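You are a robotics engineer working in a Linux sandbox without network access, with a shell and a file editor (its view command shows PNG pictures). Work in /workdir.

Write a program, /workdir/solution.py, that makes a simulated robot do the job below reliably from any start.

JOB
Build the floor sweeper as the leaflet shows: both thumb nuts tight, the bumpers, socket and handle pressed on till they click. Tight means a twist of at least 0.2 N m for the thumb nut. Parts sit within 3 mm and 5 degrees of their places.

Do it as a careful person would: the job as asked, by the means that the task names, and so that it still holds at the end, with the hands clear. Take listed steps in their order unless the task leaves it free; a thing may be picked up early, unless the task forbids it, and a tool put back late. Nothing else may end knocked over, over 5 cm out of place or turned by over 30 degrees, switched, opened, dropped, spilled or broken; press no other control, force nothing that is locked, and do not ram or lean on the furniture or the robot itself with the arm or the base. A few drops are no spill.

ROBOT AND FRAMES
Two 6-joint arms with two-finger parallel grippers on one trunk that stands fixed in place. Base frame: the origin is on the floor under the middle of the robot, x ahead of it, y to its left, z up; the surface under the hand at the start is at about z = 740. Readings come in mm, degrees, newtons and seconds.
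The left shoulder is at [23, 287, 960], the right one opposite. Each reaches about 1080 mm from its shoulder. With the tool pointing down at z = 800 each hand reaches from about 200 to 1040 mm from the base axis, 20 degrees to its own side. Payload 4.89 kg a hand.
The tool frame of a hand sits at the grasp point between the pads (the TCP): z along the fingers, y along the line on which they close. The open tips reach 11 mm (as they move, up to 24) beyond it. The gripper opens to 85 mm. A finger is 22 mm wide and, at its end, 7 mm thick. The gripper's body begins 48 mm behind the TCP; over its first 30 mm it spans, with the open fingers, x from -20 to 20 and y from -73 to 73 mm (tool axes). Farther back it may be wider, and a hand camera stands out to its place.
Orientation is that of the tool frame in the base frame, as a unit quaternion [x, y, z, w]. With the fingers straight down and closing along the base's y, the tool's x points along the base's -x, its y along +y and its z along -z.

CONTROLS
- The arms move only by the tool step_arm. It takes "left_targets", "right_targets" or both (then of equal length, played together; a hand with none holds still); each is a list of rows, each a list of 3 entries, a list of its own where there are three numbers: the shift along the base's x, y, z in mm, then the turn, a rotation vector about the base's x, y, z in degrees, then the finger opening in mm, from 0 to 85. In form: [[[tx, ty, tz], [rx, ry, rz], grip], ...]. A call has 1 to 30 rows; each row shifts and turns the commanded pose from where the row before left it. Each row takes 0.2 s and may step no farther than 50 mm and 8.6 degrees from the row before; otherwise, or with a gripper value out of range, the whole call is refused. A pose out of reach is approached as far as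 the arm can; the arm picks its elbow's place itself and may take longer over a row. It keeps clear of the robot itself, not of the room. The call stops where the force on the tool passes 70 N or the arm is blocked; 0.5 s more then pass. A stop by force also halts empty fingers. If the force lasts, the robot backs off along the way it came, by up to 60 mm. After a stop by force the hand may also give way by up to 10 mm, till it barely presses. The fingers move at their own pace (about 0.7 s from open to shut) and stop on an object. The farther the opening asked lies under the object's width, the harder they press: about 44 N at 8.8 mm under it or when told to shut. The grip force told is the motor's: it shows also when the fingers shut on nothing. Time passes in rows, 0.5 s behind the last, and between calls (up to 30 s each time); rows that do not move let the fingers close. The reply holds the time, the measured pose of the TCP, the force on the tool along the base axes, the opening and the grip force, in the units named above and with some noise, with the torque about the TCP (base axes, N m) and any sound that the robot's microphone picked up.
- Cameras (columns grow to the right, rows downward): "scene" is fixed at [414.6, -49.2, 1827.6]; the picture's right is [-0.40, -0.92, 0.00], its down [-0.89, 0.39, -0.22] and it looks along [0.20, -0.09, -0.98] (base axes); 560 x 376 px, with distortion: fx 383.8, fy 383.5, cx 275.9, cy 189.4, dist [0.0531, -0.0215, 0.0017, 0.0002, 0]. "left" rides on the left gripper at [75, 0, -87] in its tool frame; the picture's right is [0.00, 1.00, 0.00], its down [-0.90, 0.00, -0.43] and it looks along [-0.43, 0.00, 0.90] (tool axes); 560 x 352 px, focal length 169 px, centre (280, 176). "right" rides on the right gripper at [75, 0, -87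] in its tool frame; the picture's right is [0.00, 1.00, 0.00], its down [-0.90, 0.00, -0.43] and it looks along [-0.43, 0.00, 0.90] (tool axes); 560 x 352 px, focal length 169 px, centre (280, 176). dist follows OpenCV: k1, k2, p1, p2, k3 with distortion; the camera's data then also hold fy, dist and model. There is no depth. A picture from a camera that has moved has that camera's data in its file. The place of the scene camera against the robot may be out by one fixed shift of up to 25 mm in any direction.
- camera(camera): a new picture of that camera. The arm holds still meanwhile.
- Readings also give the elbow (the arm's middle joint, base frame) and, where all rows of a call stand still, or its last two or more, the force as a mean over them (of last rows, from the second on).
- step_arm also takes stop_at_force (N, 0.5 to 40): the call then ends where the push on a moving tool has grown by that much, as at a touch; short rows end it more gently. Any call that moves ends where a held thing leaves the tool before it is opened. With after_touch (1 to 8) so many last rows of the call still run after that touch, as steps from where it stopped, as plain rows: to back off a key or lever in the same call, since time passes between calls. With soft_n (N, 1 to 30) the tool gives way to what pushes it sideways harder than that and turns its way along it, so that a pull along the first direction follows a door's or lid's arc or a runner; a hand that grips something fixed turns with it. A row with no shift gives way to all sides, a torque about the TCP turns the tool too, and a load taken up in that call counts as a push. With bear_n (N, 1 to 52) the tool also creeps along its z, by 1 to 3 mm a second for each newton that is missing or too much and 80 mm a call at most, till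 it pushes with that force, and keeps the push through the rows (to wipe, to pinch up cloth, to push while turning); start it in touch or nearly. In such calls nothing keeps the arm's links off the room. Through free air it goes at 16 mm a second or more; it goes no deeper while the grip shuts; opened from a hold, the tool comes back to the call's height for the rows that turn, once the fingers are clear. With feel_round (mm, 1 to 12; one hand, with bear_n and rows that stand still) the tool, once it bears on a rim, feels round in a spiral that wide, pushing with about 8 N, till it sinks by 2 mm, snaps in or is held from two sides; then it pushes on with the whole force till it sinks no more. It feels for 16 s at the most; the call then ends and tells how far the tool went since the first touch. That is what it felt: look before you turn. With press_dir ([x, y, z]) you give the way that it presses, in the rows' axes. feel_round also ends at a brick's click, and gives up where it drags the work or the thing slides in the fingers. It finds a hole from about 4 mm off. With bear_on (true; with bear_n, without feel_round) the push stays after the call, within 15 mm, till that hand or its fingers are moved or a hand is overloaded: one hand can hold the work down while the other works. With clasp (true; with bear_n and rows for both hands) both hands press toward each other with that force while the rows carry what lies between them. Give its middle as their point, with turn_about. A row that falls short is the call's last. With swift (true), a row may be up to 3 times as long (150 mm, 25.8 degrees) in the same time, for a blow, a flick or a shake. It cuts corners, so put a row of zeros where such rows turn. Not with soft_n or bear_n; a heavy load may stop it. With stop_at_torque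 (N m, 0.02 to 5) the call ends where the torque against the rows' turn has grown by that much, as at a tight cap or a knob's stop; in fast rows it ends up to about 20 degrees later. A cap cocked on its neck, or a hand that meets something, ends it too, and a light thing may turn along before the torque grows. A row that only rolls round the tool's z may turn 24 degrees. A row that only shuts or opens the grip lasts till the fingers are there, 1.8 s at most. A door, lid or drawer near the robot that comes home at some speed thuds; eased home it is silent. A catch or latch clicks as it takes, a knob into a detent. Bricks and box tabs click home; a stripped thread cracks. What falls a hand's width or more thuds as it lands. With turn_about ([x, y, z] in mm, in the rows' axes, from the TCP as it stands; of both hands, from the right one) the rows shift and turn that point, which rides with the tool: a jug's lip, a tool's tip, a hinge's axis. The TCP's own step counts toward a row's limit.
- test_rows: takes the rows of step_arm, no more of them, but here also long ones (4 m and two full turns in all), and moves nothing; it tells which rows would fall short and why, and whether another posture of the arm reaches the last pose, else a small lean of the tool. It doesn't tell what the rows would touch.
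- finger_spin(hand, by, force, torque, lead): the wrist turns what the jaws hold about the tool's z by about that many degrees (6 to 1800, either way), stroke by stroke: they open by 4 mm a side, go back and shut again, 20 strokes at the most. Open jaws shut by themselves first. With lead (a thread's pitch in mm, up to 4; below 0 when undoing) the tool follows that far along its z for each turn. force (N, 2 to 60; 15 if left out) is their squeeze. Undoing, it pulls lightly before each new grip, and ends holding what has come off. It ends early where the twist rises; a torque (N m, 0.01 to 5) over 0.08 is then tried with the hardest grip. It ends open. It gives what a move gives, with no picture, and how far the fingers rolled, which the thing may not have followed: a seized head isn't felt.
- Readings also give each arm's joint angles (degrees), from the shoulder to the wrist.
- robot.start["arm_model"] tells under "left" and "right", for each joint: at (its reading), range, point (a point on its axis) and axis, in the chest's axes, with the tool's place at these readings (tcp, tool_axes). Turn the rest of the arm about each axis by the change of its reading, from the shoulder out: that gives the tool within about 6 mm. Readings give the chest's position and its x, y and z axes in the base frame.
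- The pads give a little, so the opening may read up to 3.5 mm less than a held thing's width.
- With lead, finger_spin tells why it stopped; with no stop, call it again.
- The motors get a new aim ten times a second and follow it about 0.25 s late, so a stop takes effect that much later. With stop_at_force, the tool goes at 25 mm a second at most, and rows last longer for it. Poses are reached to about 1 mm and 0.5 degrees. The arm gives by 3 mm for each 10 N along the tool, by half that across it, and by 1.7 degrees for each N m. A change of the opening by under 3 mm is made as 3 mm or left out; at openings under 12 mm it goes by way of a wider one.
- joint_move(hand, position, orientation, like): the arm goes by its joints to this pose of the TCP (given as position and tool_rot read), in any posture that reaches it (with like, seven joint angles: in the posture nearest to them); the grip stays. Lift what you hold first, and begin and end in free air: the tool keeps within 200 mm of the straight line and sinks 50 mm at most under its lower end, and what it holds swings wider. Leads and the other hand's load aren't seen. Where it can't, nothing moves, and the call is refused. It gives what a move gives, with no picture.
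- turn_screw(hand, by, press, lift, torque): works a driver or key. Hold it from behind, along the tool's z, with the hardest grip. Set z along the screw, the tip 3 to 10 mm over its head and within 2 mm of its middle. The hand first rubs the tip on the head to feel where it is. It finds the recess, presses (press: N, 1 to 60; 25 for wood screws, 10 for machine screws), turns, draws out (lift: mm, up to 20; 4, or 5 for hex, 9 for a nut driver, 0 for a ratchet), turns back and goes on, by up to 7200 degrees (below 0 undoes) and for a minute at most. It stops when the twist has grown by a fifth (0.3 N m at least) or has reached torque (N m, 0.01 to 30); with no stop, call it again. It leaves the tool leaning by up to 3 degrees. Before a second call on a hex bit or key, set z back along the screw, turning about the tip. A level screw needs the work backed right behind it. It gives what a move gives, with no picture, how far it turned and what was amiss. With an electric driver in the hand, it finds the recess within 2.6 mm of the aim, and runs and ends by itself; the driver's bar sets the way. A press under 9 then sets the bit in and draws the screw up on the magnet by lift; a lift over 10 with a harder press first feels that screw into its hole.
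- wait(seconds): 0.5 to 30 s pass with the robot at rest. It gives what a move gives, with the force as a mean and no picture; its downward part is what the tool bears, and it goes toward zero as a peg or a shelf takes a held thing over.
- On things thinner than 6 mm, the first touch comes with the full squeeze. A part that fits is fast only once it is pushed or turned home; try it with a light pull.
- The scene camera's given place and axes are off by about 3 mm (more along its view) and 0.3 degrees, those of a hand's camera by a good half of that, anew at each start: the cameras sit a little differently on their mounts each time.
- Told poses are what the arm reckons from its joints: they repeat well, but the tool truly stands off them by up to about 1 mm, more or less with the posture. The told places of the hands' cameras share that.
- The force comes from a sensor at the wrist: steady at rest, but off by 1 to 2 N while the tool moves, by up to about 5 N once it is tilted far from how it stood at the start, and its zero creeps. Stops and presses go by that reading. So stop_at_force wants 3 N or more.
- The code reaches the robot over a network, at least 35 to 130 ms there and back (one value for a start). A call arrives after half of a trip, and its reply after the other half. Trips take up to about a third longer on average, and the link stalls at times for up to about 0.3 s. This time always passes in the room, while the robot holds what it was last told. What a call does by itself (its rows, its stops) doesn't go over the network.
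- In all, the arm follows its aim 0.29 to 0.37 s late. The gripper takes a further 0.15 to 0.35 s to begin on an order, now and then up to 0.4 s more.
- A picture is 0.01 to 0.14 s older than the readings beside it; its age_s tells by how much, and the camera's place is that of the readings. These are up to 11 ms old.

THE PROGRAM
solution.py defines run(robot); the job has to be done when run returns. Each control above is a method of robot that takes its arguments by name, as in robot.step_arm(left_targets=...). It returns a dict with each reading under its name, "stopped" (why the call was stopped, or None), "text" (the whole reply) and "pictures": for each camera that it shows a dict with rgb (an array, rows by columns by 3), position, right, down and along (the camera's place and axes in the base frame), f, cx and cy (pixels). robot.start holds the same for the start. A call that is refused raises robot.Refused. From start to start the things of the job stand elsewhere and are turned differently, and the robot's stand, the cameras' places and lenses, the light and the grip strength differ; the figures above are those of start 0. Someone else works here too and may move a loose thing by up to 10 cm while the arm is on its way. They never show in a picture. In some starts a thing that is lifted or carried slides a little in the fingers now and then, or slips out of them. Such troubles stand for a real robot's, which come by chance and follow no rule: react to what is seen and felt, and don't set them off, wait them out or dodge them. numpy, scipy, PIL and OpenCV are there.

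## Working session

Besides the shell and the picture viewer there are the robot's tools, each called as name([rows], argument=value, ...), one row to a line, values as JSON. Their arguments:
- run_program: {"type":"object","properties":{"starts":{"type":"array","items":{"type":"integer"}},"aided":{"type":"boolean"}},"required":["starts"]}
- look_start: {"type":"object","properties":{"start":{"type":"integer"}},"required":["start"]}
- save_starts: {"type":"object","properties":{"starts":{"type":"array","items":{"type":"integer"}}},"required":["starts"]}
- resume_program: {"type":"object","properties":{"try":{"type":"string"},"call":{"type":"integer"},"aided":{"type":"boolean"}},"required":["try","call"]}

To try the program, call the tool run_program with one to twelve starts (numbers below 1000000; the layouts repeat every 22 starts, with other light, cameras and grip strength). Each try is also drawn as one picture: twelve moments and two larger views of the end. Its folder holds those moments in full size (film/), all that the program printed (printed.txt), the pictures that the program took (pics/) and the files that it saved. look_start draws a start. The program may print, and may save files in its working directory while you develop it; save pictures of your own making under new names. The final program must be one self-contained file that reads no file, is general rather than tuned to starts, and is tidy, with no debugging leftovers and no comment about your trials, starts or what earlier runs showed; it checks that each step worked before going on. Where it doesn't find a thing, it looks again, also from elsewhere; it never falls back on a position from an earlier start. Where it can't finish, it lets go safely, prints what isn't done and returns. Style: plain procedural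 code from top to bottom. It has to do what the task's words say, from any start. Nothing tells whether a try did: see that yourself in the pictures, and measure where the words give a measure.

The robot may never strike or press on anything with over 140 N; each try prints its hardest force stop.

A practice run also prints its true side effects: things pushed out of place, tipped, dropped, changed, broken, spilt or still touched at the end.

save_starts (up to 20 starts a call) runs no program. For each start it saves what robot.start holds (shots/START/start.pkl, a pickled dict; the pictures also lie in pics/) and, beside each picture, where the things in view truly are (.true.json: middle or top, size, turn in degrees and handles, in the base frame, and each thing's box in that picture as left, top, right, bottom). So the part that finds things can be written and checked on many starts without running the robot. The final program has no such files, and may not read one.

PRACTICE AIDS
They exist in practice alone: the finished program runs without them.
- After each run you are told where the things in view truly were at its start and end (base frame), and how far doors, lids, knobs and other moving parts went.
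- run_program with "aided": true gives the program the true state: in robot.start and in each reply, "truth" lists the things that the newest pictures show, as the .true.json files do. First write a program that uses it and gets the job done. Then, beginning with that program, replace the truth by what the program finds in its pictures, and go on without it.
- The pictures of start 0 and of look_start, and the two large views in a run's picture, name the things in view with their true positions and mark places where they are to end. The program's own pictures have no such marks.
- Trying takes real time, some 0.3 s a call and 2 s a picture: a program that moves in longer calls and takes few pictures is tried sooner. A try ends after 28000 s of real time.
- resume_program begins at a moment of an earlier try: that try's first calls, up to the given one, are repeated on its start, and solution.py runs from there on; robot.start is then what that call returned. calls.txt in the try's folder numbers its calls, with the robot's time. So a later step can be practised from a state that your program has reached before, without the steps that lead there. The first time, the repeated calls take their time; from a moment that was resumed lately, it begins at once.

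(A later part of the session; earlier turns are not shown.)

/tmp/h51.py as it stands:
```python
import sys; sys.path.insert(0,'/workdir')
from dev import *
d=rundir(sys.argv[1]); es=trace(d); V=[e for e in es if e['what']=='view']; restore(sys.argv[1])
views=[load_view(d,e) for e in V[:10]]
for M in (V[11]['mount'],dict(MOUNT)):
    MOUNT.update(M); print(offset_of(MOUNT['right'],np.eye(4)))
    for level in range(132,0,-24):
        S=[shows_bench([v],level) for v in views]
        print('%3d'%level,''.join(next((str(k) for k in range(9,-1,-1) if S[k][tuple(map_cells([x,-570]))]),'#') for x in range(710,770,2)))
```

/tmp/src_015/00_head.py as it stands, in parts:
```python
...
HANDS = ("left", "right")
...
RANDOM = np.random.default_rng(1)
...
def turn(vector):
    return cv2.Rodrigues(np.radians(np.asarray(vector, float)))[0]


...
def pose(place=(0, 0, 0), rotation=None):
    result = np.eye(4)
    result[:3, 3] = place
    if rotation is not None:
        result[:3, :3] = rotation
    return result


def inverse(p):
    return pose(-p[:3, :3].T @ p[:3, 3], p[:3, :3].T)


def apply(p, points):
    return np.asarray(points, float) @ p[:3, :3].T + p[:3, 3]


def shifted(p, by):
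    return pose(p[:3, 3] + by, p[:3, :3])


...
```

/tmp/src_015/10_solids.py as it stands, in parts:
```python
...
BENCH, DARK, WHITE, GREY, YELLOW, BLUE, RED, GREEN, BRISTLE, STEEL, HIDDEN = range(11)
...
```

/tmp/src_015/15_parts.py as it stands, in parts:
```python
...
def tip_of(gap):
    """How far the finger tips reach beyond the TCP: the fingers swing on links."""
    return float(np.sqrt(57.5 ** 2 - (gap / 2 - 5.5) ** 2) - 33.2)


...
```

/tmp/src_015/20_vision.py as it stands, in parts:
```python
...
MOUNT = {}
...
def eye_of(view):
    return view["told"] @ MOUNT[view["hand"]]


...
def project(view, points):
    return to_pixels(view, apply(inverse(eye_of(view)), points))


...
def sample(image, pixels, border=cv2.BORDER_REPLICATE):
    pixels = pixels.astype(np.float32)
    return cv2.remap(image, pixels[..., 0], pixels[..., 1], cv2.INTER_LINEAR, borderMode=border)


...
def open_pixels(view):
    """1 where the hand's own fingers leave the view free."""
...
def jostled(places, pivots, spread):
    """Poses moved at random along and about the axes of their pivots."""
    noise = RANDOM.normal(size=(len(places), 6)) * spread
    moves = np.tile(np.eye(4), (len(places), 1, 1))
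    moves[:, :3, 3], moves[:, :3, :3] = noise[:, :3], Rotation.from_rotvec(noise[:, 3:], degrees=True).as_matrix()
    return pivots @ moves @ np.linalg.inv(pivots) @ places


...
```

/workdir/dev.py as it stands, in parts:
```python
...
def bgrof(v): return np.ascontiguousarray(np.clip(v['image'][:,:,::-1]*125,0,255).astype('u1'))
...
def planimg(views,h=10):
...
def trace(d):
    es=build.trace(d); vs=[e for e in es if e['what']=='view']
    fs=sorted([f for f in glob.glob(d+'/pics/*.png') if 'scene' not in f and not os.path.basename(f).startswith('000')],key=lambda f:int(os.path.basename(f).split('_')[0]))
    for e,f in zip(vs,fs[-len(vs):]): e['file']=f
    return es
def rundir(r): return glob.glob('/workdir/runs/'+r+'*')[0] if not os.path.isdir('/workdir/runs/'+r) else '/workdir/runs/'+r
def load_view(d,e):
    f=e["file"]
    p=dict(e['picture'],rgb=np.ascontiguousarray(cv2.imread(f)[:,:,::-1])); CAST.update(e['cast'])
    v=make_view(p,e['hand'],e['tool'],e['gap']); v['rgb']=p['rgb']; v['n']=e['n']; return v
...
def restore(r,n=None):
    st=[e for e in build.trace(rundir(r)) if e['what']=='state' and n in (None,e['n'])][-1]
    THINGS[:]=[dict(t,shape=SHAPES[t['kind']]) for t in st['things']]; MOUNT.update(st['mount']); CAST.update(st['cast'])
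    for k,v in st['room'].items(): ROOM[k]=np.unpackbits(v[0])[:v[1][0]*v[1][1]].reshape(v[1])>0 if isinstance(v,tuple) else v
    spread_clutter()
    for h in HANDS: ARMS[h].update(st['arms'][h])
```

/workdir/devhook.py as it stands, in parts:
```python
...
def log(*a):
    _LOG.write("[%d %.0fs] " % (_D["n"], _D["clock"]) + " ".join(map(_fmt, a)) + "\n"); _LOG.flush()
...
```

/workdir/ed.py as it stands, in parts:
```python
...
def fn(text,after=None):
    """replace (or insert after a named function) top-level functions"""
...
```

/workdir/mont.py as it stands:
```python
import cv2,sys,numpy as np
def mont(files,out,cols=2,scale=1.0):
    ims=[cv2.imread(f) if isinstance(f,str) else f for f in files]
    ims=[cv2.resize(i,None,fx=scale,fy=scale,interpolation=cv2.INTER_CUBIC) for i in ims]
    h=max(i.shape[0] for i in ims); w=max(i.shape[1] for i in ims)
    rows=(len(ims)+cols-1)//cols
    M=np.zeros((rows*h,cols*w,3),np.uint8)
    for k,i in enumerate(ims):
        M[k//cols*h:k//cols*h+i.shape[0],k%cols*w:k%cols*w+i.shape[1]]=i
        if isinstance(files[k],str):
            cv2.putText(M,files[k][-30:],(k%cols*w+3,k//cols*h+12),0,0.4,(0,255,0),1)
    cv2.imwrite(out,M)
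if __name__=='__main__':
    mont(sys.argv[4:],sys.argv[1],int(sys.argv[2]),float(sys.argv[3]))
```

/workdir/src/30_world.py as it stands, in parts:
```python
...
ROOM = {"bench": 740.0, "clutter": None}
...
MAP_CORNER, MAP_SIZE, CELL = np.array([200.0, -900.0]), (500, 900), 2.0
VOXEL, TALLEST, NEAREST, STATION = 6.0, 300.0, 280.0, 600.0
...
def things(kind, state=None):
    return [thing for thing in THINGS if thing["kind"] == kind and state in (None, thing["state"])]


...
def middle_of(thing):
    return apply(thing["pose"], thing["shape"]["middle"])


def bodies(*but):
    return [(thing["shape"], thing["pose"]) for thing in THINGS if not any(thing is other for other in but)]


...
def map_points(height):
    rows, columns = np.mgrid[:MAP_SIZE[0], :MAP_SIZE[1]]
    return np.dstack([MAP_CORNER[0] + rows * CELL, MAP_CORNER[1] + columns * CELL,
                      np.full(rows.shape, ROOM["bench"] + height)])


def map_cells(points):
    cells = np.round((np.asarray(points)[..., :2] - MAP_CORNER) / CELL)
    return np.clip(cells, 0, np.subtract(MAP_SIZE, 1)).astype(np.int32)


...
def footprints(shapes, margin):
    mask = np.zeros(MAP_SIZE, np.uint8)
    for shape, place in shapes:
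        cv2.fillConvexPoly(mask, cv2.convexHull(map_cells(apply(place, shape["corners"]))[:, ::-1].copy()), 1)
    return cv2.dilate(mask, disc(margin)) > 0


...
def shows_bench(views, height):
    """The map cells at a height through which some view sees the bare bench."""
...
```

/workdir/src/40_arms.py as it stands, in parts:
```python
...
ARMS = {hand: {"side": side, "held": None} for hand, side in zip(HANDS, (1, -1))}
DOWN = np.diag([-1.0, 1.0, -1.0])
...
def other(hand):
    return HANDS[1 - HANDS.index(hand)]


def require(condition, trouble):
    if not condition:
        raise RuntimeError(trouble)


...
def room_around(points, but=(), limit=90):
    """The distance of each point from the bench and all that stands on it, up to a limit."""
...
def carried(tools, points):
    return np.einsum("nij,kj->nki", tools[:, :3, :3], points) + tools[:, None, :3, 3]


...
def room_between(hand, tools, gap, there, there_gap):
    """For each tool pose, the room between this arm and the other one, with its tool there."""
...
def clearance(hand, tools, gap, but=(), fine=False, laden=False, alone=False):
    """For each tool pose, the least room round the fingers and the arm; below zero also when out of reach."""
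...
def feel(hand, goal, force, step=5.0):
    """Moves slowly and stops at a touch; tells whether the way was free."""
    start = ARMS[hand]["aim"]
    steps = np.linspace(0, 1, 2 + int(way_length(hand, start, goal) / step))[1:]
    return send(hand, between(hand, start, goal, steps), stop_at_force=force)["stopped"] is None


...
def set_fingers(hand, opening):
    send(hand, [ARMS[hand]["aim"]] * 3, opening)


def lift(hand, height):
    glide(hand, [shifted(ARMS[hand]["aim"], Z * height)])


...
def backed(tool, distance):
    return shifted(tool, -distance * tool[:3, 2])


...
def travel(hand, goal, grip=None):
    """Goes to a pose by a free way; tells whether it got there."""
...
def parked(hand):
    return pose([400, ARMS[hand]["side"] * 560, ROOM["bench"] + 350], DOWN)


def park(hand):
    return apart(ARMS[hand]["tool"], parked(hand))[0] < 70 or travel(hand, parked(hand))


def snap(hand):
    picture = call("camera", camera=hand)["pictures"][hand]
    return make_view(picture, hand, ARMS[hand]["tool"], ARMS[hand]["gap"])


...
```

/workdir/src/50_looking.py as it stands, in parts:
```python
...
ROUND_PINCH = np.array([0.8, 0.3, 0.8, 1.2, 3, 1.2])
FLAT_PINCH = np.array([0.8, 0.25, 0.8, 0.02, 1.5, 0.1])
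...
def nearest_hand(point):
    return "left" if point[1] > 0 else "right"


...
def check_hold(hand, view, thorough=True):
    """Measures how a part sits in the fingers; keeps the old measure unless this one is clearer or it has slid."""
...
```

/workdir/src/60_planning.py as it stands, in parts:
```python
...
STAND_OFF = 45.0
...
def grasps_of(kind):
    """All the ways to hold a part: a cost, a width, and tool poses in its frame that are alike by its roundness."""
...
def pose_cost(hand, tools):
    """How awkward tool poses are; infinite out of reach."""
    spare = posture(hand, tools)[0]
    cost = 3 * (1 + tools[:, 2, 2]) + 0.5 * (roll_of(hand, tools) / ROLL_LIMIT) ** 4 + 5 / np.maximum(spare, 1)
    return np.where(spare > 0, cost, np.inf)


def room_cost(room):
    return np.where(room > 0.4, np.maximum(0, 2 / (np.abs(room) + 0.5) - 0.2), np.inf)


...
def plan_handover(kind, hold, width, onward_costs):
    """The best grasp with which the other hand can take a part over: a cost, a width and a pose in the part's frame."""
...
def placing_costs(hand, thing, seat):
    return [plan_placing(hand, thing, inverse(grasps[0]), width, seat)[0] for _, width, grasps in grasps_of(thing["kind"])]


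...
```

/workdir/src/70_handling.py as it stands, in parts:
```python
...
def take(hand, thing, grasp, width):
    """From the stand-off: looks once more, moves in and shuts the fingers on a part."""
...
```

```bash
cd /workdir && cat > /tmp/h51b.py <<'E'
import sys; sys.path.insert(0,'/workdir')
from dev import *
d=rundir('016_start51'); es=trace(d); V=[e for e in es if e['what']=='view']; restore('016_start51')
views=[load_view(d,e) for e in V[:10]]
ims=[]
for k in (7,8,9,5):
    v=views[k]; shows_bench([v],0)
    im=bgrof(v).copy(); im[v['bench']>0,0]=200
    im=cv2.resize(im,None,fx=1.4,fy=1.4)
    for level in range(0,133,12):
        p=project(v,np.array([737,-570,740+level]))
        cv2.circle(im,tuple(((p+.5)*1.4).astype(int)),1,(0,0,255),-1)
    ims.append(im)
cv2.imwrite('v/a.png',np.vstack([np.hstack(ims[:2]),np.hstack(ims[2:])]))
E
python3 /tmp/h51b.py; python3 /tmp/h51.py 016_start51
```

```text
[-1.62 -0.22  4.57  0.02 -0.05 -0.08]
132 9999999999999#########77777777
108 999999999777##########777####9
 84 999999877777777777777777###999
 60 999988877777###########7799999
 36 998888877777777777777777999999
 12 98888887776##########999999999
[-1.75  1.42 -0.16 -0.13 -0.02  0.08]
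132 99999999999##########777777777
108 999999997777#########777#####9
 84 999999877777777777777777###999
 60 99998877777###########77#99999
 36 998888877777777777777779999999
 12 988888777775#########999999999
```

View /workdir/v/a.png

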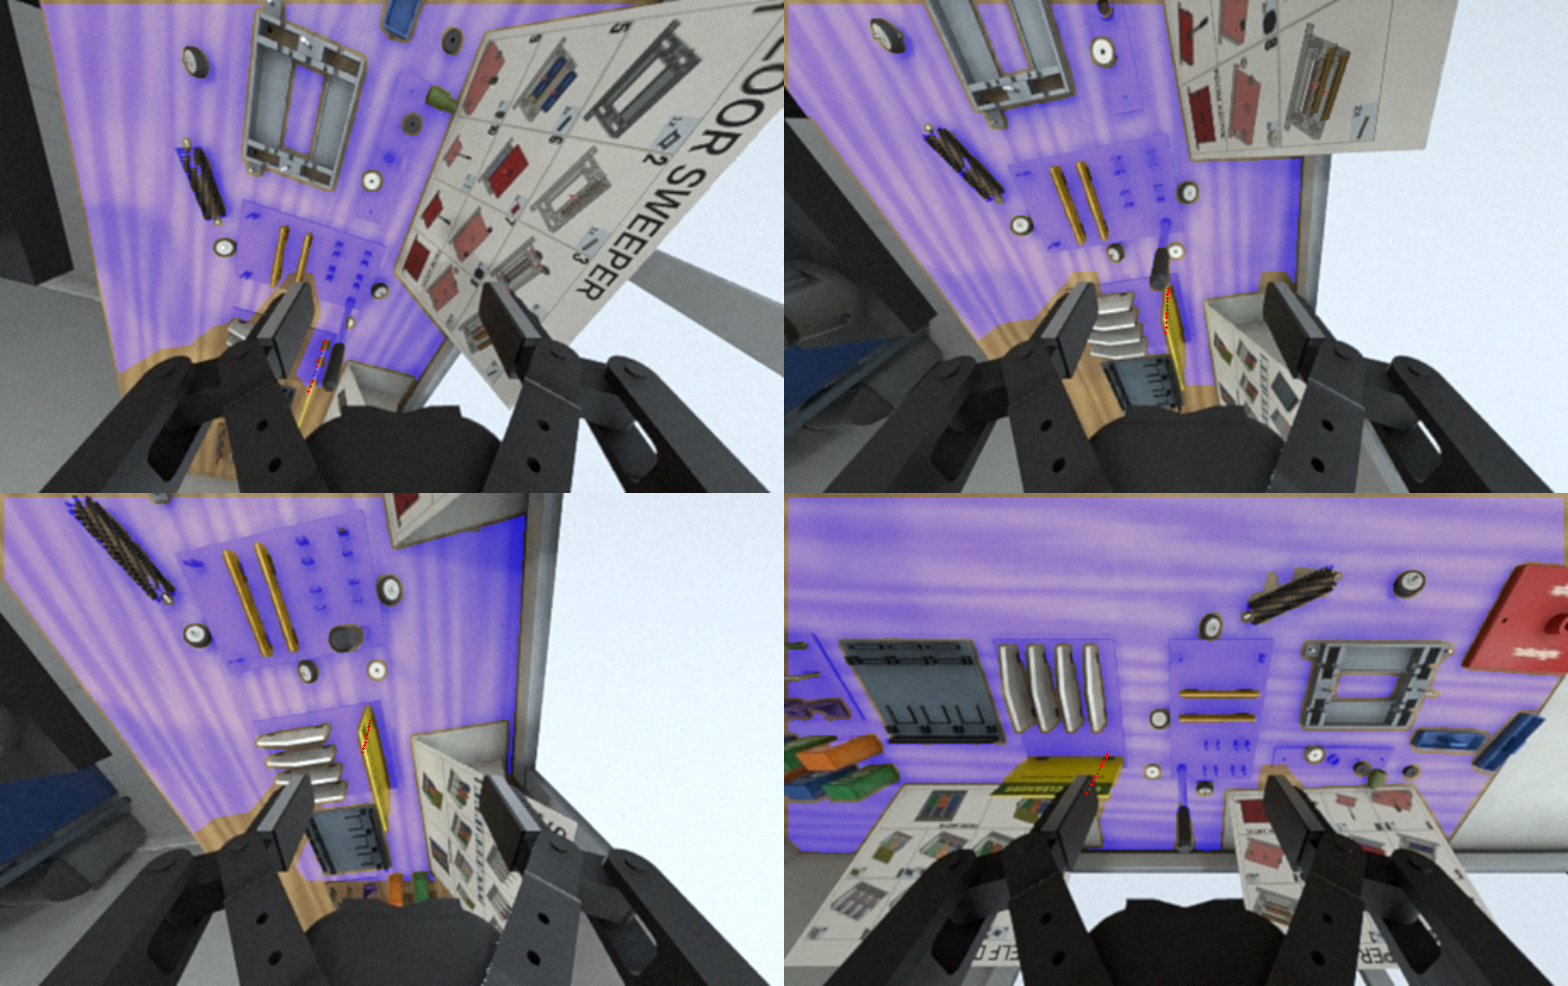

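```bash
cd /workdir && cat > /tmp/hv.py <<'E'
import sys; sys.path.insert(0,'/workdir')
from dev import *
def variants(views):
    levels=np.arange(12,TALLEST,12)
    C=np.array([sum(shows_bench([v],l).astype(np.uint8) for v in views) for l in levels])
    out=[]
    for mode in range(3):
        B=(C<1) if mode<2 else (C<2)
        B=np.array([ndimage.binary_dilation(b,iterations=3) for b in B])
        if mode==1: B=B|ndimage.binary_closing(np.concatenate([np.ones((4,)+B.shape[1:],bool),B]),np.ones((4,1,1)))[4:]&(np.arange(len(B))>0)[:,None,None]
        standing,height=ndimage.distance_transform_edt(ROOM["top"]) * CELL > 30, np.zeros(MAP_SIZE, np.float32)
        for l,b in zip(levels,B):
            standing&=b; height[standing]=l+12
        height=np.maximum(ndimage.minimum_filter(height, 3), height * (height > 80))
        height[footprints(bodies(),25)]=0
        out.append(height)
    return out
rows=[]
for r in sys.argv[1:]:
    d=rundir(r); es=trace(d); V=[e for e in es if e['what']=='view']; st=[e for e in es if e['what']=='state'][0]; restore(r,st['n'])
    views=[load_view(d,e) for e in V[:10]]; MOUNT.update(V[11]['mount'])
    ims=[]
    for H in variants(views):
        ROOM['height']=H; im=planimg(views); ims.append(cv2.resize(im,None,fx=.6,fy=.6,interpolation=cv2.INTER_AREA))
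    rows.append(np.hstack(ims))
cv2.imwrite('v/a.png',np.vstack(rows))
E
time python3 /tmp/hv.py 016_start51 016_start45 016_start52 016_start53
```

```text
real	0m53.700s
user	0m54.626s
sys	0m2.050s
```

View /workdir/v/a.png

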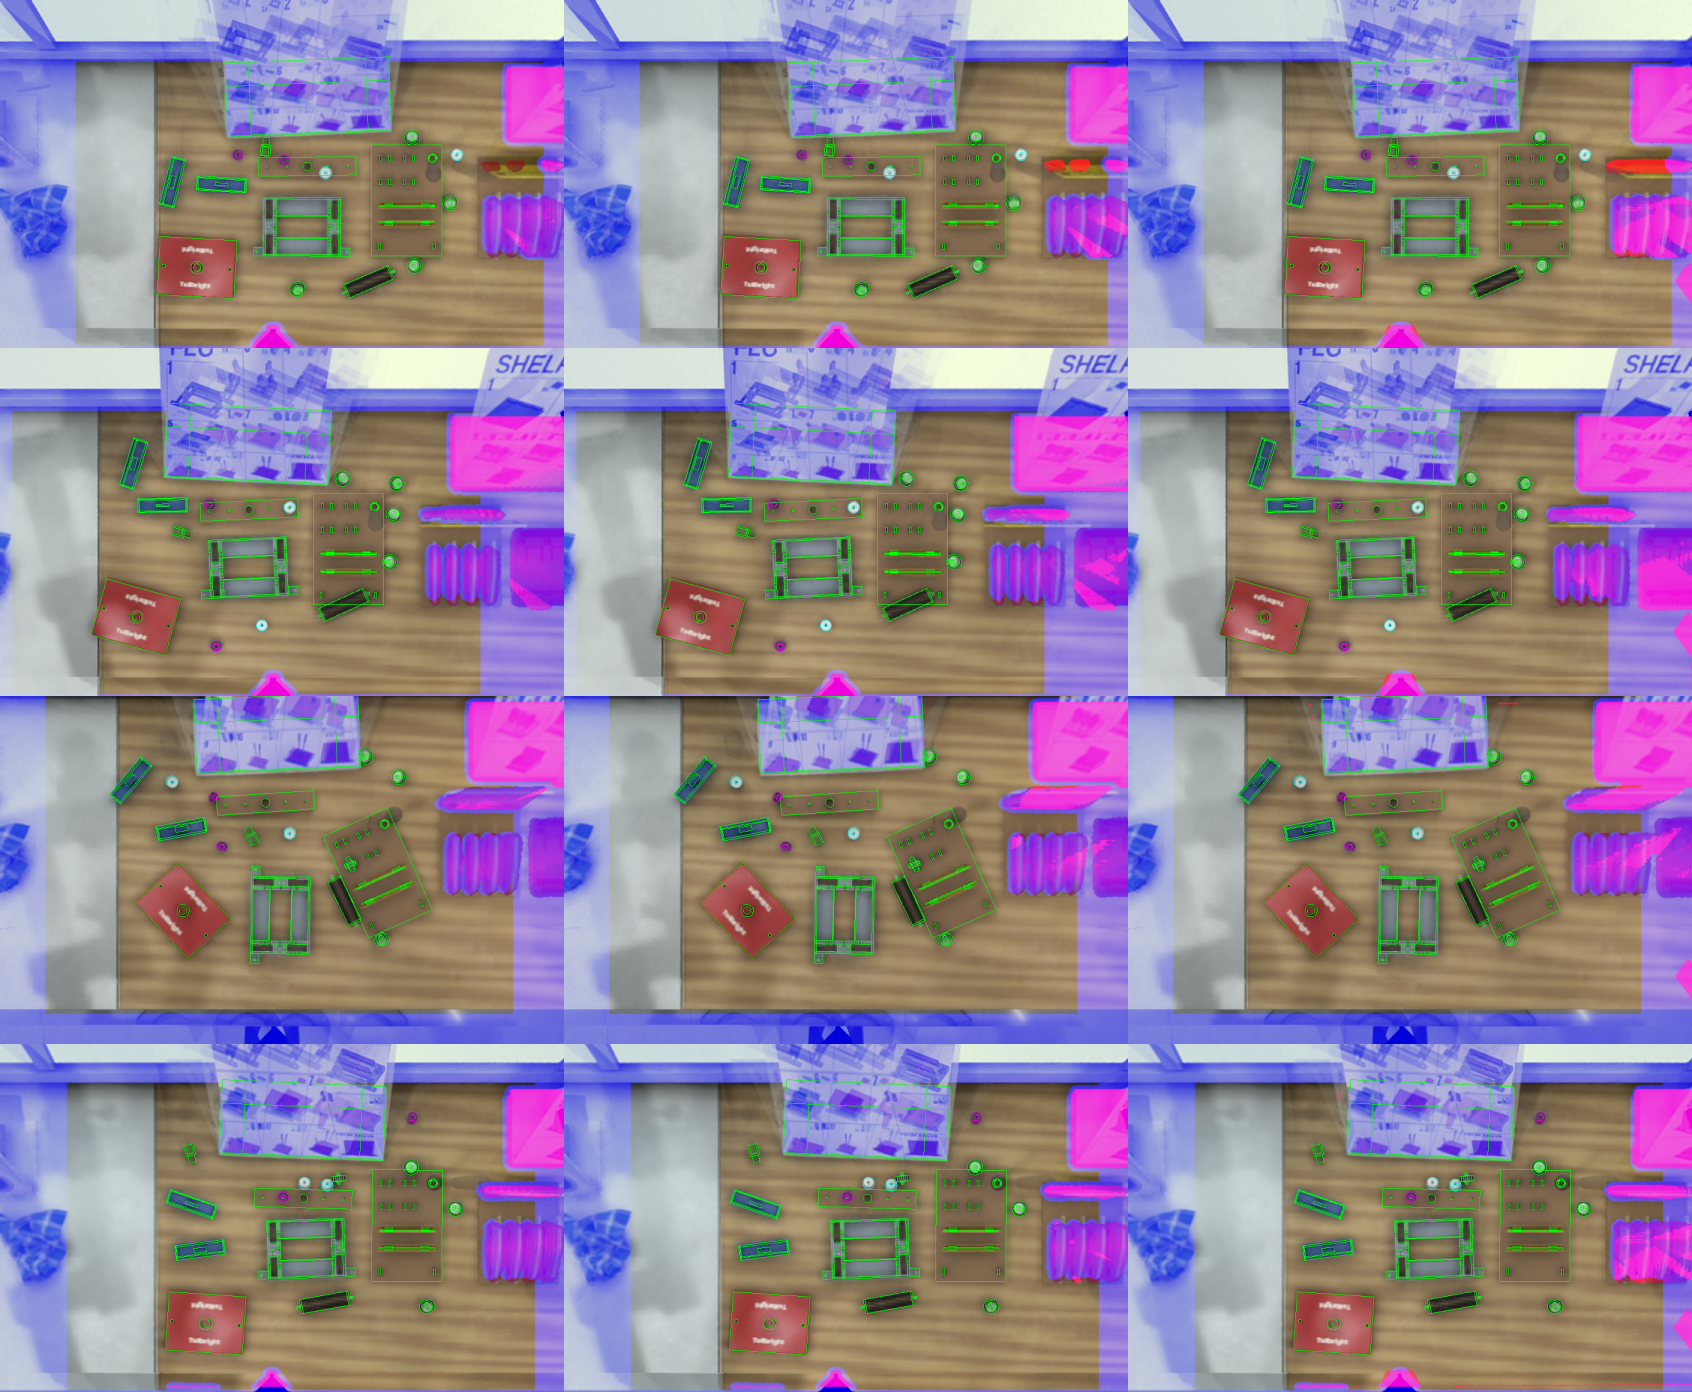

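```bash
cd /workdir && python3 - <<'E'
s=open('/tmp/hv.py').read()
s=s.replace("""C=np.array([sum(shows_bench([v],l).astype(np.uint8) for v in views) for l in levels])""","""C=np.array([sum(shows_bench([v],l)/np.sum((map_points(l)-eye_of(v)[:3,3])**2,axis=2) for v in views) for l in levels])""")
s=s.replace("B=(C<1) if mode<2 else (C<2)","B=C*(520,490,460)[mode]**2<1").replace("if mode==1:","if mode==9:")
open('/tmp/hv.py','w').write(s)
E
time python3 /tmp/hv.py 016_start51 016_start45 016_start52 016_start53
```

```text
real	1m13.843s
user	1m14.081s
sys	0m2.768s
```

View /workdir/v/a.png

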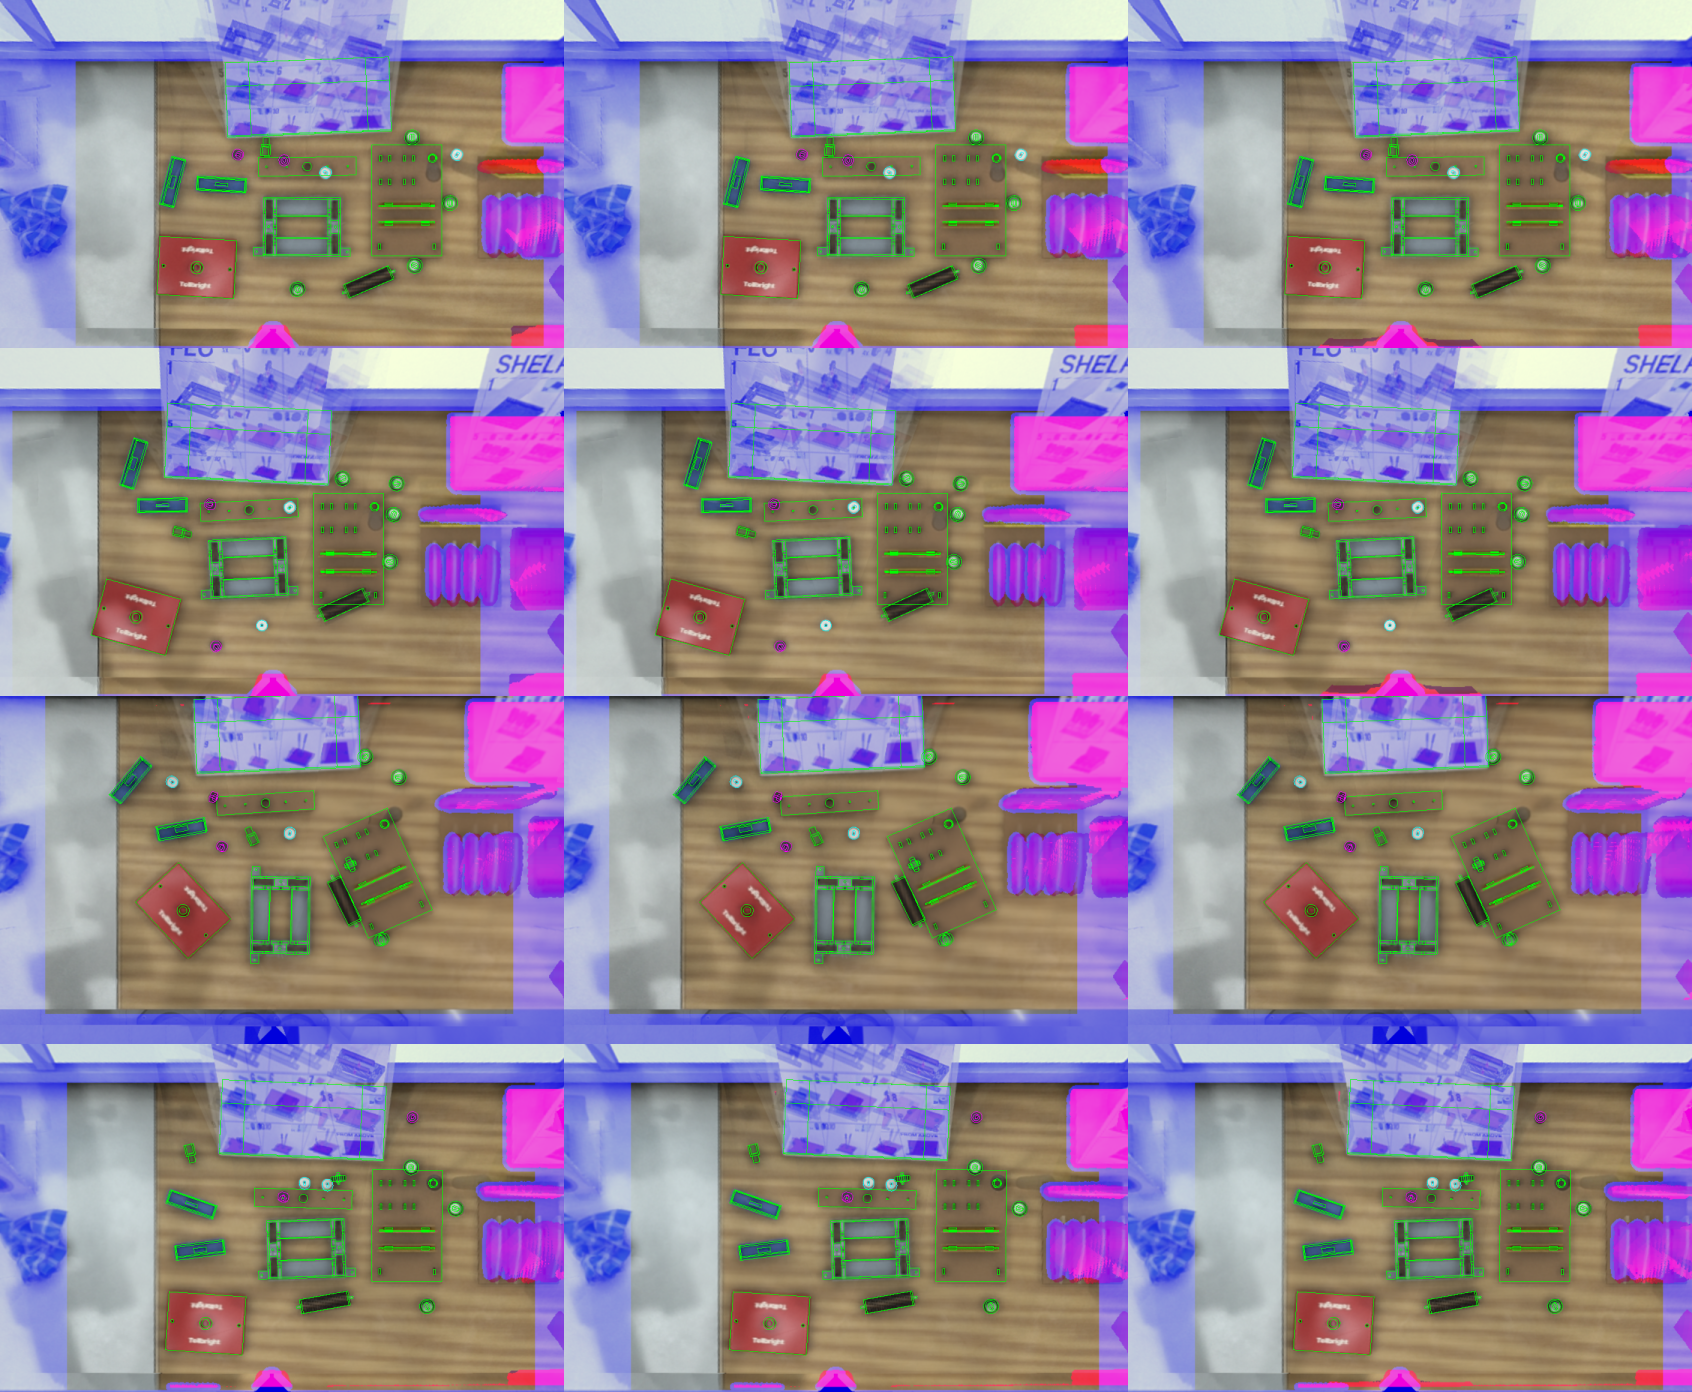

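```bash
cd /workdir && cat > /tmp/p.py <<'E'
import sys; sys.path.insert(0,'/workdir')
from ed import *
fn('''
def shows_bench(views, height):
    """The map cells at a height through which the bare bench shows. Far views, which miss thin things, count less."""
    points, clear, seen = map_points(height), 0.0, 0.0
    for view in views:
        if "bench" not in view:
            wood = ((view["paint"][..., BENCH] > 0.8) & (open_pixels(view) > 0)).astype(np.uint8)
            _, labels, stats, _ = cv2.connectedComponentsWithStats(cv2.erode(wood, np.ones((3, 3), np.uint8)))
            view["bench"] = ((stats[labels, cv2.CC_STAT_AREA] > 400) & (labels > 0)).astype(np.float32)
        pixels, weight = project(view, points), 490 ** 2 / np.sum((points - eye_of(view)[:3, 3]) ** 2, axis=2)
        clear = clear + weight * (sample(view["bench"], pixels, cv2.BORDER_CONSTANT) > 0.9)
        seen = seen + weight * sample(open_pixels(view), pixels, cv2.BORDER_CONSTANT)
    return clear > (np.minimum(1, 0.3 * seen) if height else 0)


def plan_pick(thing, seat, slack):
    """The best hand, grasp, width and opening for a part, counting what it takes to get it to its seat.

    Slack is how far the fingers may brush other things. Gives None where the fingers can't get at the part.
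    """
    kind, ways, best = thing["kind"], [], (np.inf, None)
    direct = {hand: placing_costs(hand, thing, seat) for hand in HANDS}
    for hand in HANDS:
        for (cost, width, grasps), onward in zip(grasps_of(kind), direct[hand]):
            grasps = grasps[(thing["pose"] @ grasps)[:, 2, 2] < -0.3]
            if len(grasps):
                if onward == np.inf:
                    onward = min(10, 2.5 + plan_handover(kind, inverse(grasps[0]), width, direct[other(hand)])[0])
                ways.append((cost + onward + 0.3 * (hand != nearest_hand(middle_of(thing))), hand, grasps, width))
    for skew in [0] + [1, 1.5, 2] * 3:
        options = []
        for cost, hand, grasps, width in ways:
            spread = skew * 2.5 * (FLAT_PINCH if width < 15 else ROUND_PINCH) * [1, 0, 0.3, 1, 0.4, 1]
            grasps = jostled(grasps, grasps @ pose(Z * (tip_of(width) - 5)), spread)
            costs = cost + skew + pose_cost(hand, thing["pose"] @ grasps)
            costs += RANDOM.uniform(0, thing["tries"] - 1, len(grasps))
            options += [(total, hand, grasp, width) for total, grasp in zip(costs, grasps)]
        for cost, hand, grasp, width in sorted(options, key=lambda option: option[0]):
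            if cost + 0.05 >= best[0]:
                break
            tool = thing["pose"] @ grasp
            rise = np.array([tool, shifted(tool, Z * 25)])
            shut = slack + clearance(hand, rise, width, [thing], fine=True, alone=True).min()
            way = np.array([backed(tool, back) for back in (0, 10, 25, STAND_OFF)])
            for play, extra in ((14, 0), (7, 0.6)):
                if cost + extra + room_cost(shut) < best[0]:
                    room = min(shut, slack + clearance(hand, way, width + play, [thing], fine=True, alone=True).min())
                    room = min(room, room_between(hand, way, width + play, parked(other(hand)), 85).min())
                    if cost + extra + room_cost(room) < best[0]:
                        best = (cost + extra + room_cost(room), (hand, grasp, width, width + play))
                        log("   pick option", hand, cost, best[0], skew, slack, width, play, room, tool[:3, 2])
    return best[1]


def plan_drag(thing):
    """A hand, a tool pose with the shut tips behind a part's middle, and a shift toward more room; or None."""
    middle, points = middle_of(thing), apply(thing["pose"], thing["shape"]["hull"][::4])
    lowest = max(points[:, 2].min() + 5, points[:, 2].max() - 22)
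    points[:, 2] = np.maximum(points[:, 2], points[:, 2].min() + 3)
    hemmed, merit, options = min(0, room_around(points, [thing]).min()), spot_merits(60, thing), []
    tips = np.array([[x, y, tip_of(0)] for x in (-11, 11) for y in (-7.5, 7.5)])
    for yaw, far in itertools.product(range(0, 360, 10), (35, 60, 90, 120)):
        ahead = turn(Z * yaw) @ X
        steps = ahead * np.arange(5, far + 1, 5)[:, None]
        if room_around(points + steps[:, None], [thing]).min() < max(hemmed, -3) - 0.5:
            continue
        gain = merit[tuple(map_cells(middle + steps[-1]))] + room_around(middle + steps[-1:] + Z * 130, limit=130)[0]
        tools = jostled(np.tile(pose(rotation=DOWN), (150, 1, 1)), np.eye(4), (0, 0, 0, 0, 0, 360))
        tools = jostled(tools, np.eye(4), (0, 0, 0, 25, 25, 0))
        corners = carried(tools, tips)
        lead = np.exp(corners @ (ahead - Z) / 5)
        lead /= lead.sum(axis=1, keepdims=True)
        tools[:, :3, 3] = middle - ahead * 0.6 * np.median(thing["shape"]["half"]) - np.sum(corners * lead[..., None], 1)
        tools[:, 2, 3] = lowest - corners[..., 2].min(axis=1)
        for hand in HANDS:
            costs = pose_cost(hand, tools) + 2 * lead.max(axis=1) - gain / 25 + far / 150
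            options += [(cost, hand, tool, steps[-1]) for cost, tool in zip(costs, tools) if cost < np.inf]
    for cost, hand, tool, shift in sorted(options, key=lambda option: option[0]):
        way = np.array([shifted(tool, by) for by in (Z * 0, Z * 40, shift / 3, shift / 1.5, shift, shift + Z * 40)])
        if all(clearance(hand, part, 0, [thing], fine=True, alone=True).min() > 2 for part in (way[:1], way[1:])):
            log("drag", hand, cost, shift, tool[:3, 2], tool[:3, 0], len(options))
            return hand, tool, shift
    return None
''')
fn('''
def spot_merits(margin, *but):
    """How well each cell of the map suits a part: by the room round it, up to a margin, and by how handy it lies."""
    taken = footprints(bodies(*but, *(arm["held"] for arm in ARMS.values())), 0) | (ROOM["height"] > 0)
    room = ndimage.distance_transform_edt(ROOM["station"] & ROOM["top"] & ~taken) * CELL
    merit = np.minimum(room, margin) - np.linalg.norm(map_points(0)[..., :2] - [560, 0], axis=2) / 8
    return np.where(ROOM["station"] & ROOM["top"], merit, -np.inf)
''',after='placing_costs')
fn('''
def free_spots(margin):
    """Points of the bench in reach of both hands, those with much room round them first."""
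    return map_points(0)[::10, ::10].reshape(-1, 3)[np.argsort(-spot_merits(margin)[::10, ::10], axis=None)]
''')
fn('''
def draw_out(thing):
    """Draws a hemmed-in part into the open with the finger tips; tells whether there was a way to."""
    plan = plan_drag(thing)
    if plan is None:
        return False
    hand, tool, shift = plan
    park(other(hand))
    if not travel(hand, shifted(tool, Z * 40), 0):
        return False
    set_fingers(hand, 0)
    feel(hand, tool, 3, 2.5)
    start = ARMS[hand]["tool"]
    log("drag touch", start[2, 3] - tool[2, 3], ARMS[hand]["force"])
    feel(hand, shifted(ARMS[hand]["aim"], shift), 9)
    thing.update(pose=shifted(thing["pose"], (ARMS[hand]["tool"] - start)[:3, 3] * [1, 1, 0]), astray=True)
    lift(hand, tool[2, 3] + 40 - start[2, 3])
    return True


def pick_up(thing, seat):
    """Lifts a part off the bench; gives the hand that holds it."""
    kind = thing["kind"]
    thing.update(tries=thing["tries"] + 1, astray=False)
    plan = plan_pick(thing, seat, 0)
    if plan is None:
        require(thing["tries"] % 3 == 0 or not draw_out(thing), f"the {kind} had to be drawn into the open first")
        plan = plan_pick(thing, seat, 2)
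    require(plan, f"the fingers can't get at the {kind}")
    hand, grasp, width, opening = plan
    park(other(hand))
    require(travel(hand, backed(thing["pose"] @ grasp, STAND_OFF), opening), f"no way leads to the {kind}")
    take(hand, thing, grasp, width)
    lift(hand, 30)
    check_hold(hand, snap(hand))
    return hand
''',after='let_go')
E
python3 /tmp/p.py; for r in 016_start52 016_start65; do grep -n "STATE\|TROUBLE" runs/$r/log.txt | cut -c1-140 | head -14; done; cat t6.py; cat devhook.py; cat e6.py
```

```text
137:[48 155s] STATE stock
184:[76 220s] STATE roller
231:[105 279s] STATE wheel
275:[131 327s] STATE wheel
352:[182 455s] STATE wheel
364:[189 485s] TROUBLE wheel the fingers can't get at the wheel
374:[195 510s] TROUBLE wheel the fingers can't get at the wheel
383:[200 528s] TROUBLE wheel the fingers can't get at the wheel
393:[206 561s] TROUBLE wheel the fingers can't get at the wheel
411:[217 608s] TROUBLE wheel the fingers met something on the way to the wheel
430:[229 664s] TROUBLE wheel the fingers met something on the way to the wheel
439:[234 673s] TROUBLE wheel the fingers can't get at the wheel
447:[238 701s] TROUBLE wheel the fingers can't get at the wheel
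451:[240 733s] STATE end
140:[47 151s] STATE stock
186:[75 217s] STATE roller
337:[144 386s] STATE wheel
367:[161 436s] TROUBLE wheel the wheel is no longer in the fingers
437:[203 523s] STATE wheel
449:[210 551s] TROUBLE wheel the fingers can't get at the wheel
459:[216 577s] TROUBLE wheel the fingers can't get at the wheel
469:[222 620s] TROUBLE wheel the fingers can't get at the wheel
478:[227 653s] TROUBLE wheel the fingers can't get at the wheel
486:[231 685s] TROUBLE wheel the fingers can't get at the wheel
495:[236 717s] TROUBLE wheel the fingers can't get at the wheel
503:[240 752s] TROUBLE wheel the fingers can't get at the wheel
511:[244 773s] TROUBLE wheel the fingers can't get at the wheel
514:[245 804s] STATE end
from dev import *
import dev
restore(sys.argv[1]); kind=sys.argv[2]
th=max(things(kind,'loose'),key=lambda t:t['tries']); print(th['pose'][:3,3],th['pose'][:3,2])
res=[]
for hand in HANDS:
  for c,w,g in grasps_of(kind):
    tools=th['pose']@g; pc=pose_cost(hand,tools)
    for k in np.flatnonzero((pc<9)&(tools[:,2,2]<-.3)):
        t=tools[k:k+1]; balls=posture(hand,t)[1]; rb=room_around(balls[:,:-6,:3],[th])-balls[:,:-6,3]-4
        pts=carried(t,fingers_model(round(w+7))['hull']); rf=room_around(pts,[th])
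        res.append((round(min(rb.min(),rf.min()),1),hand,w,'ball %.1f'%rb.min(),rb.argmin(),balls[0,rb.argmin()],'fing %.1f'%rf.min(),pts[0,rf.argmin()],t[0,:3,2],t[0,:3,1],c))
for r in sorted(res,key=lambda r:-r[0])[:10]: print(*r)

# ================================================================ DEV
import pickle as _pk, time as _tm, traceback as _tb
np.set_printoptions(precision=2, suppress=True, linewidth=250)
_D = {"n": 0, "clock": 0, "t0": _tm.time()}
_LOG = open("log.txt", "w")
_TR = open("trace.pkl", "wb")
def _fmt(a):
    if isinstance(a, (float, np.floating)): return "%.2f" % a
    if isinstance(a, (list, tuple)): return "(" + " ".join(map(_fmt, a)) + ")"
    return str(a)
def log(*a):
    _LOG.write("[%d %.0fs] " % (_D["n"], _D["clock"]) + " ".join(map(_fmt, a)) + "\n"); _LOG.flush()
def _world():
    return [{k: v for k, v in t.items() if k not in ("shape", "views")} for t in THINGS]
def _dump(**k):
    _pk.dump(k, _TR); _TR.flush()
def _state(tag):
    _dump(what="state", tag=tag, n=_D["n"], things=_world(), mount=dict(MOUNT), cast=dict(CAST),
          room={k: (np.packbits(v), v.shape) if isinstance(v, np.ndarray) and v.dtype == bool else v for k, v in ROOM.items() if k != "clutter"},
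          arms={h: {k: v for k, v in a.items() if k != "held"} for h, a in ARMS.items()})
    log("STATE", tag)
def _restore(st):
    THINGS[:] = [dict(t, shape=SHAPES[t["kind"]]) for t in st["things"]]
    MOUNT.update(st["mount"]); CAST.update(st["cast"])
    for k, v in st["room"].items():
        ROOM[k] = np.unpackbits(v[0])[:v[1][0] * v[1][1]].reshape(v[1]) > 0 if isinstance(v, tuple) else v
    if "height" in ROOM: spread_clutter()
    for h in HANDS: ARMS[h].update(st["arms"][h])
class _Link:
    def __init__(s, r): s.r = r; s.start = r.start; s.Refused = r.Refused
    def __getattr__(s, name):
        def f(**k):
            _D["n"] += 1
            r = getattr(s.r, name)(**k)
            _D["clock"] = r.get("clock", _D["clock"]); _D["last"] = r
            if r.get("truth"): _D["truth"] = r["truth"]
            if name != "camera":
                h = k.get("hand") or ("left" if "left_targets" in k else "right")
                rows = k.get(h + "_targets", [])
                opt = {a: b for a, b in k.items() if not a.endswith("targets")}
                log("   .", name[:4], h, len(rows), rows[-1][2] if rows else "", opt or "", "p", r.get(h + "_position"), "F", r.get(h + "_force"), "T", r.get(h + "_wrist_torque"),
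                    "gap", r.get(h + "_finger_gap"), r.get(h + "_finger_force"),
                    " | ".join(l[:260] for l in r["text"].split("\n") if not l.startswith(("left", "right", "clock", "chest"))).replace("the force on the tool changed by as much as was asked; the commanded pose now lies on the row's line, as far along as", "TOUCH"))
            return r
        return f
_mv = make_view
def make_view(picture, hand, tool, gap):
    v = _mv(picture, hand, tool, gap); v["n"] = _D["n"]
    _dump(what="view", n=_D["n"], hand=hand, tool=tool, gap=gap, picture={k: x for k, x in picture.items() if k != "rgb"}, things=_world(), mount=dict(MOUNT), cast=dict(CAST), truth=_D.get("truth"))
    log("   . view", hand)
    return v
def mark(tag, views, kind, place):
    _dump(what="fit", tag=tag, n=_D["n"], views=[v["n"] for v in views], kind=kind, place=place, things=_world(), mount=dict(MOUNT))
_run = globals().get("run")
def run(robot):
    try:
        (globals().get("devrun") or _run)(_Link(robot))
    except Exception:
        log(_tb.format_exc()); print(_tb.format_exc()[-700:])
    _state("end")
    print("calls", _D["n"], "clock", _D["clock"], "real", round(_tm.time() - _D["t0"]), "cpu", round(_tm.process_time()))
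def devrun(robot):
    connect(robot)
    print({h:robot.start["arm_model"][h]["range"] for h in HANDS})
    def rep(tag, goal):
        L,R=ARMS["left"],ARMS["right"]
        a=apply(L["tool"],fingers_model(round(L["gap"]))["hull"]); b=apply(R["tool"],fingers_model(round(R["gap"]))["hull"])
        d=np.linalg.norm(a[:,None]-b,axis=2).min()
        st=offset_of(goal,L["tool"])
        print(tag,"short",np.round(apart(L["tool"],goal),1),"room",room_between_hands((inverse(R["tool"])@L["tool"])[None],L["gap"],R["gap"]),round(d,1),L["force"], robot.test_rows(left_targets=[[st[:3].tolist(),st[3:].tolist(),L["gap"]]])["text"][:150] if apart(L["tool"],goal)[0]>2 else "")
    nut=pose([560,0,900],turn(X*-60))   # axis points to +y and up
    gR=pose((0,0,2),turn(X*120)@turn(Z*90)@DOWN)@pose(Z*(4-tip_of(27)))
    gL=pose((0,0,2),DOWN)@pose(Z*(4-tip_of(27)))
    tR,tL=nut@gR,nut@gL
    print(tR[:3,2],tL[:3,2],posture("right",tR[None])[0],posture("left",tL[None])[0])
    park("left"); print(travel("right",tR,27))
    for op in (60,50,44,39,33):
        print(travel("left",backed(tL,45),op),end=" ")
        feel("left",tL,6); rep(op,tL)
        glide("left",[backed(tL,45)])
    set_fingers("left",55); feel("left",tL,6); set_fingers("left",27)
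    for op in (33,39,50):
        set_fingers("right",op); feel("right",backed(tR,45),6); print("back",op,apart(ARMS["right"]["tool"],backed(tR,45)))
```

```bash
cd /workdir && cat > /tmp/d.py <<'E'
import sys; sys.path.insert(0,'/workdir')
from dev import *
for r in ('016_start52','016_start65','016_start50'):
    restore(r, None if r[-2:]!='50' else [e for e in trace(rundir(r)) if e['what']=='state'][0]['n'])
    for th in things('wheel','loose'):
        t=time.time(); print(r,th['pose'][:3,3],th['pose'][:3,2]); p=plan_drag(th); print(p and p[1][:3,3], round(time.time()-t,1))
E
python3 /tmp/d.py; cat e5.py
```

```text
016_start52 [1005.38 -248.17  754.38] [-0.47 -0.18  0.86]
drag right -0.0361249994926508 [-60.   0.   0.] [ 0.75 -0.14 -0.64] [0.31 0.94 0.16] 3623
[1005.52 -239.1   769.25] 3.6
016_start65 [ 914.27 -236.49  754.18] [-0.46 -0.13  0.88]
None 9.8
016_start65 [ 909.78 -276.29  754.47] [0.51 0.07 0.86]
None 8.9
016_start50 [ 858.42 -339.51  751.56] [0.48 0.01 0.88]
drag right -0.44283432384897226 [  0. 120.   0.] [ 0.08 -0.09 -0.99] [ 0.11 -0.99  0.1 ] 7074
[ 857.09 -359.35  768.62] 3.7
016_start50 [ 615.62 -457.44  752.5 ] [-0.36  0.27  0.89]
drag right -3.207617259813966 [-120.    0.    0.] [-0.03  0.06 -1.  ] [-0.2   0.98  0.06] 8875
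[ 634.86 -460.69  769.57] 0.7
016_start50 [ 766.48 -511.73  752.39] [ 0.04 -0.4   0.92]
None 22.0
016_start50 [ 806.42 -469.98  751.73] [ 0.43 -0.09  0.9 ]
drag right 1.3687932220057486 [-32.89  11.97   0.  ] [ 0.06  0.02 -1.  ] [-0.99 -0.12 -0.06] 6097
[ 826.85 -477.37  768.44] 7.3
def tr(hand,*names):
    snap(hand)
    for t in _D.get("truth") or []:
        if any(n in t["name"] for n in names) and np.hypot(t["centre"][0]-602,t["centre"][1]+20)<170: log("TRUTH", t["name"], t["centre"], t["yaw"], t["tilt"], t["size"])
def devrun(robot):
    connect(robot); _restore(_ST)
    for h in HANDS: ARMS[h]["aim"] = ARMS[h]["tool"]
    nut = min(things("nut"), key=lambda t: t["pose"][0, 3]); nut["state"] = "built"; nut["pose"] = base_of("nut") @ STEPS[10][1]
    dz = 740 - base_of("nut")[2, 3]
    for t in THINGS:
        if t["state"] == "built": t["pose"] = shifted(t["pose"], Z * dz)
    ARMS["left"]["grip"] = 39
    try:
        sweep = [ARMS["left"]["tool"] @ pose(rotation=turn(Z * a)) for a in range(0, 360, 30)]
        cover = sweeper()
        log("steady", touch("right", cover, apply(base_of("nut"), (60, 40, WALL_TOP + COVER_TOP)), (0, 15, 30, 45), sweep), ARMS["right"]["tool"][:3, 2])
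        send("right", [ARMS["right"]["aim"]] * 5, bear_n=20, bear_on=True, press_dir=[0, 0, -1])
        tr("right", "chassis"); send("right", [ARMS["right"]["aim"]] * 3)
        lift("right", 40)
    except Exception as e: log("ERR", _tb.format_exc())
    lift("left", 40)
    for kind, seat in STEPS[12:]:
      try:
        hand, seat, rise = fetch(kind, seat)
        thing = ARMS[hand]["held"]; entry = FITS[kind][0]
        bring_over(hand, seat)
        feel(hand, over_seat(hand, seat, entry + 8), 5)
        sight_seat(hand)
        settle(hand, over_seat(hand, seat, entry + 5))
        tr(hand, kind, "chassis"); log("est", middle_of(thing))
        _state("over")
        feel(hand, over_seat(hand, seat, rise - 1), 5, 2)
        log("height", height_over(hand, seat)); tr(hand, kind, "chassis")
        if height_over(hand, seat) > entry - 4:
            send(hand, [ARMS[hand]["aim"]] * 3, bear_n=8, feel_round=3, press_dir=[0, 0, -1])
            log("height", height_over(hand, seat)); tr(hand, kind, "chassis")
        let_go(hand, 10)
        glide(hand, [backed(ARMS[hand]["aim"], 35)]); tr(hand, kind, "chassis")
        _state("laid")
        log("proud", touch(hand, thing, top_of(thing)), ARMS[hand]["tool"][2, 3] - tip_of(0))
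        for k in range(9):
            r = take_readings(robot.step_arm(**{hand + "_targets": [[[0, 0, -1], [0, 0, 0], 0]] * 2 + [[[0, 0, 0], [0, 0, 0], 0]] * 2}))
            log({a: b for a, b in r.items() if not a.startswith(("left", "right", "chest", "text", "pict", "truth", "clock"))})
            if k % 4 == 0: tr(hand, kind, "chassis")
            if ARMS[hand]["force"][2] > 46: break
        take_readings(robot.step_arm(**{hand + "_targets": [[[0, 0, 10], [0, 0, 0], 0]] * 5}))
        tr(hand, kind, "chassis")
        thing["pose"] = base_of(kind) @ seat; thing["state"] = "built"
        _state("done")
      except Exception as e:
        log("ERR", _tb.format_exc())
        if any(a["held"] for a in ARMS.values()): break
```

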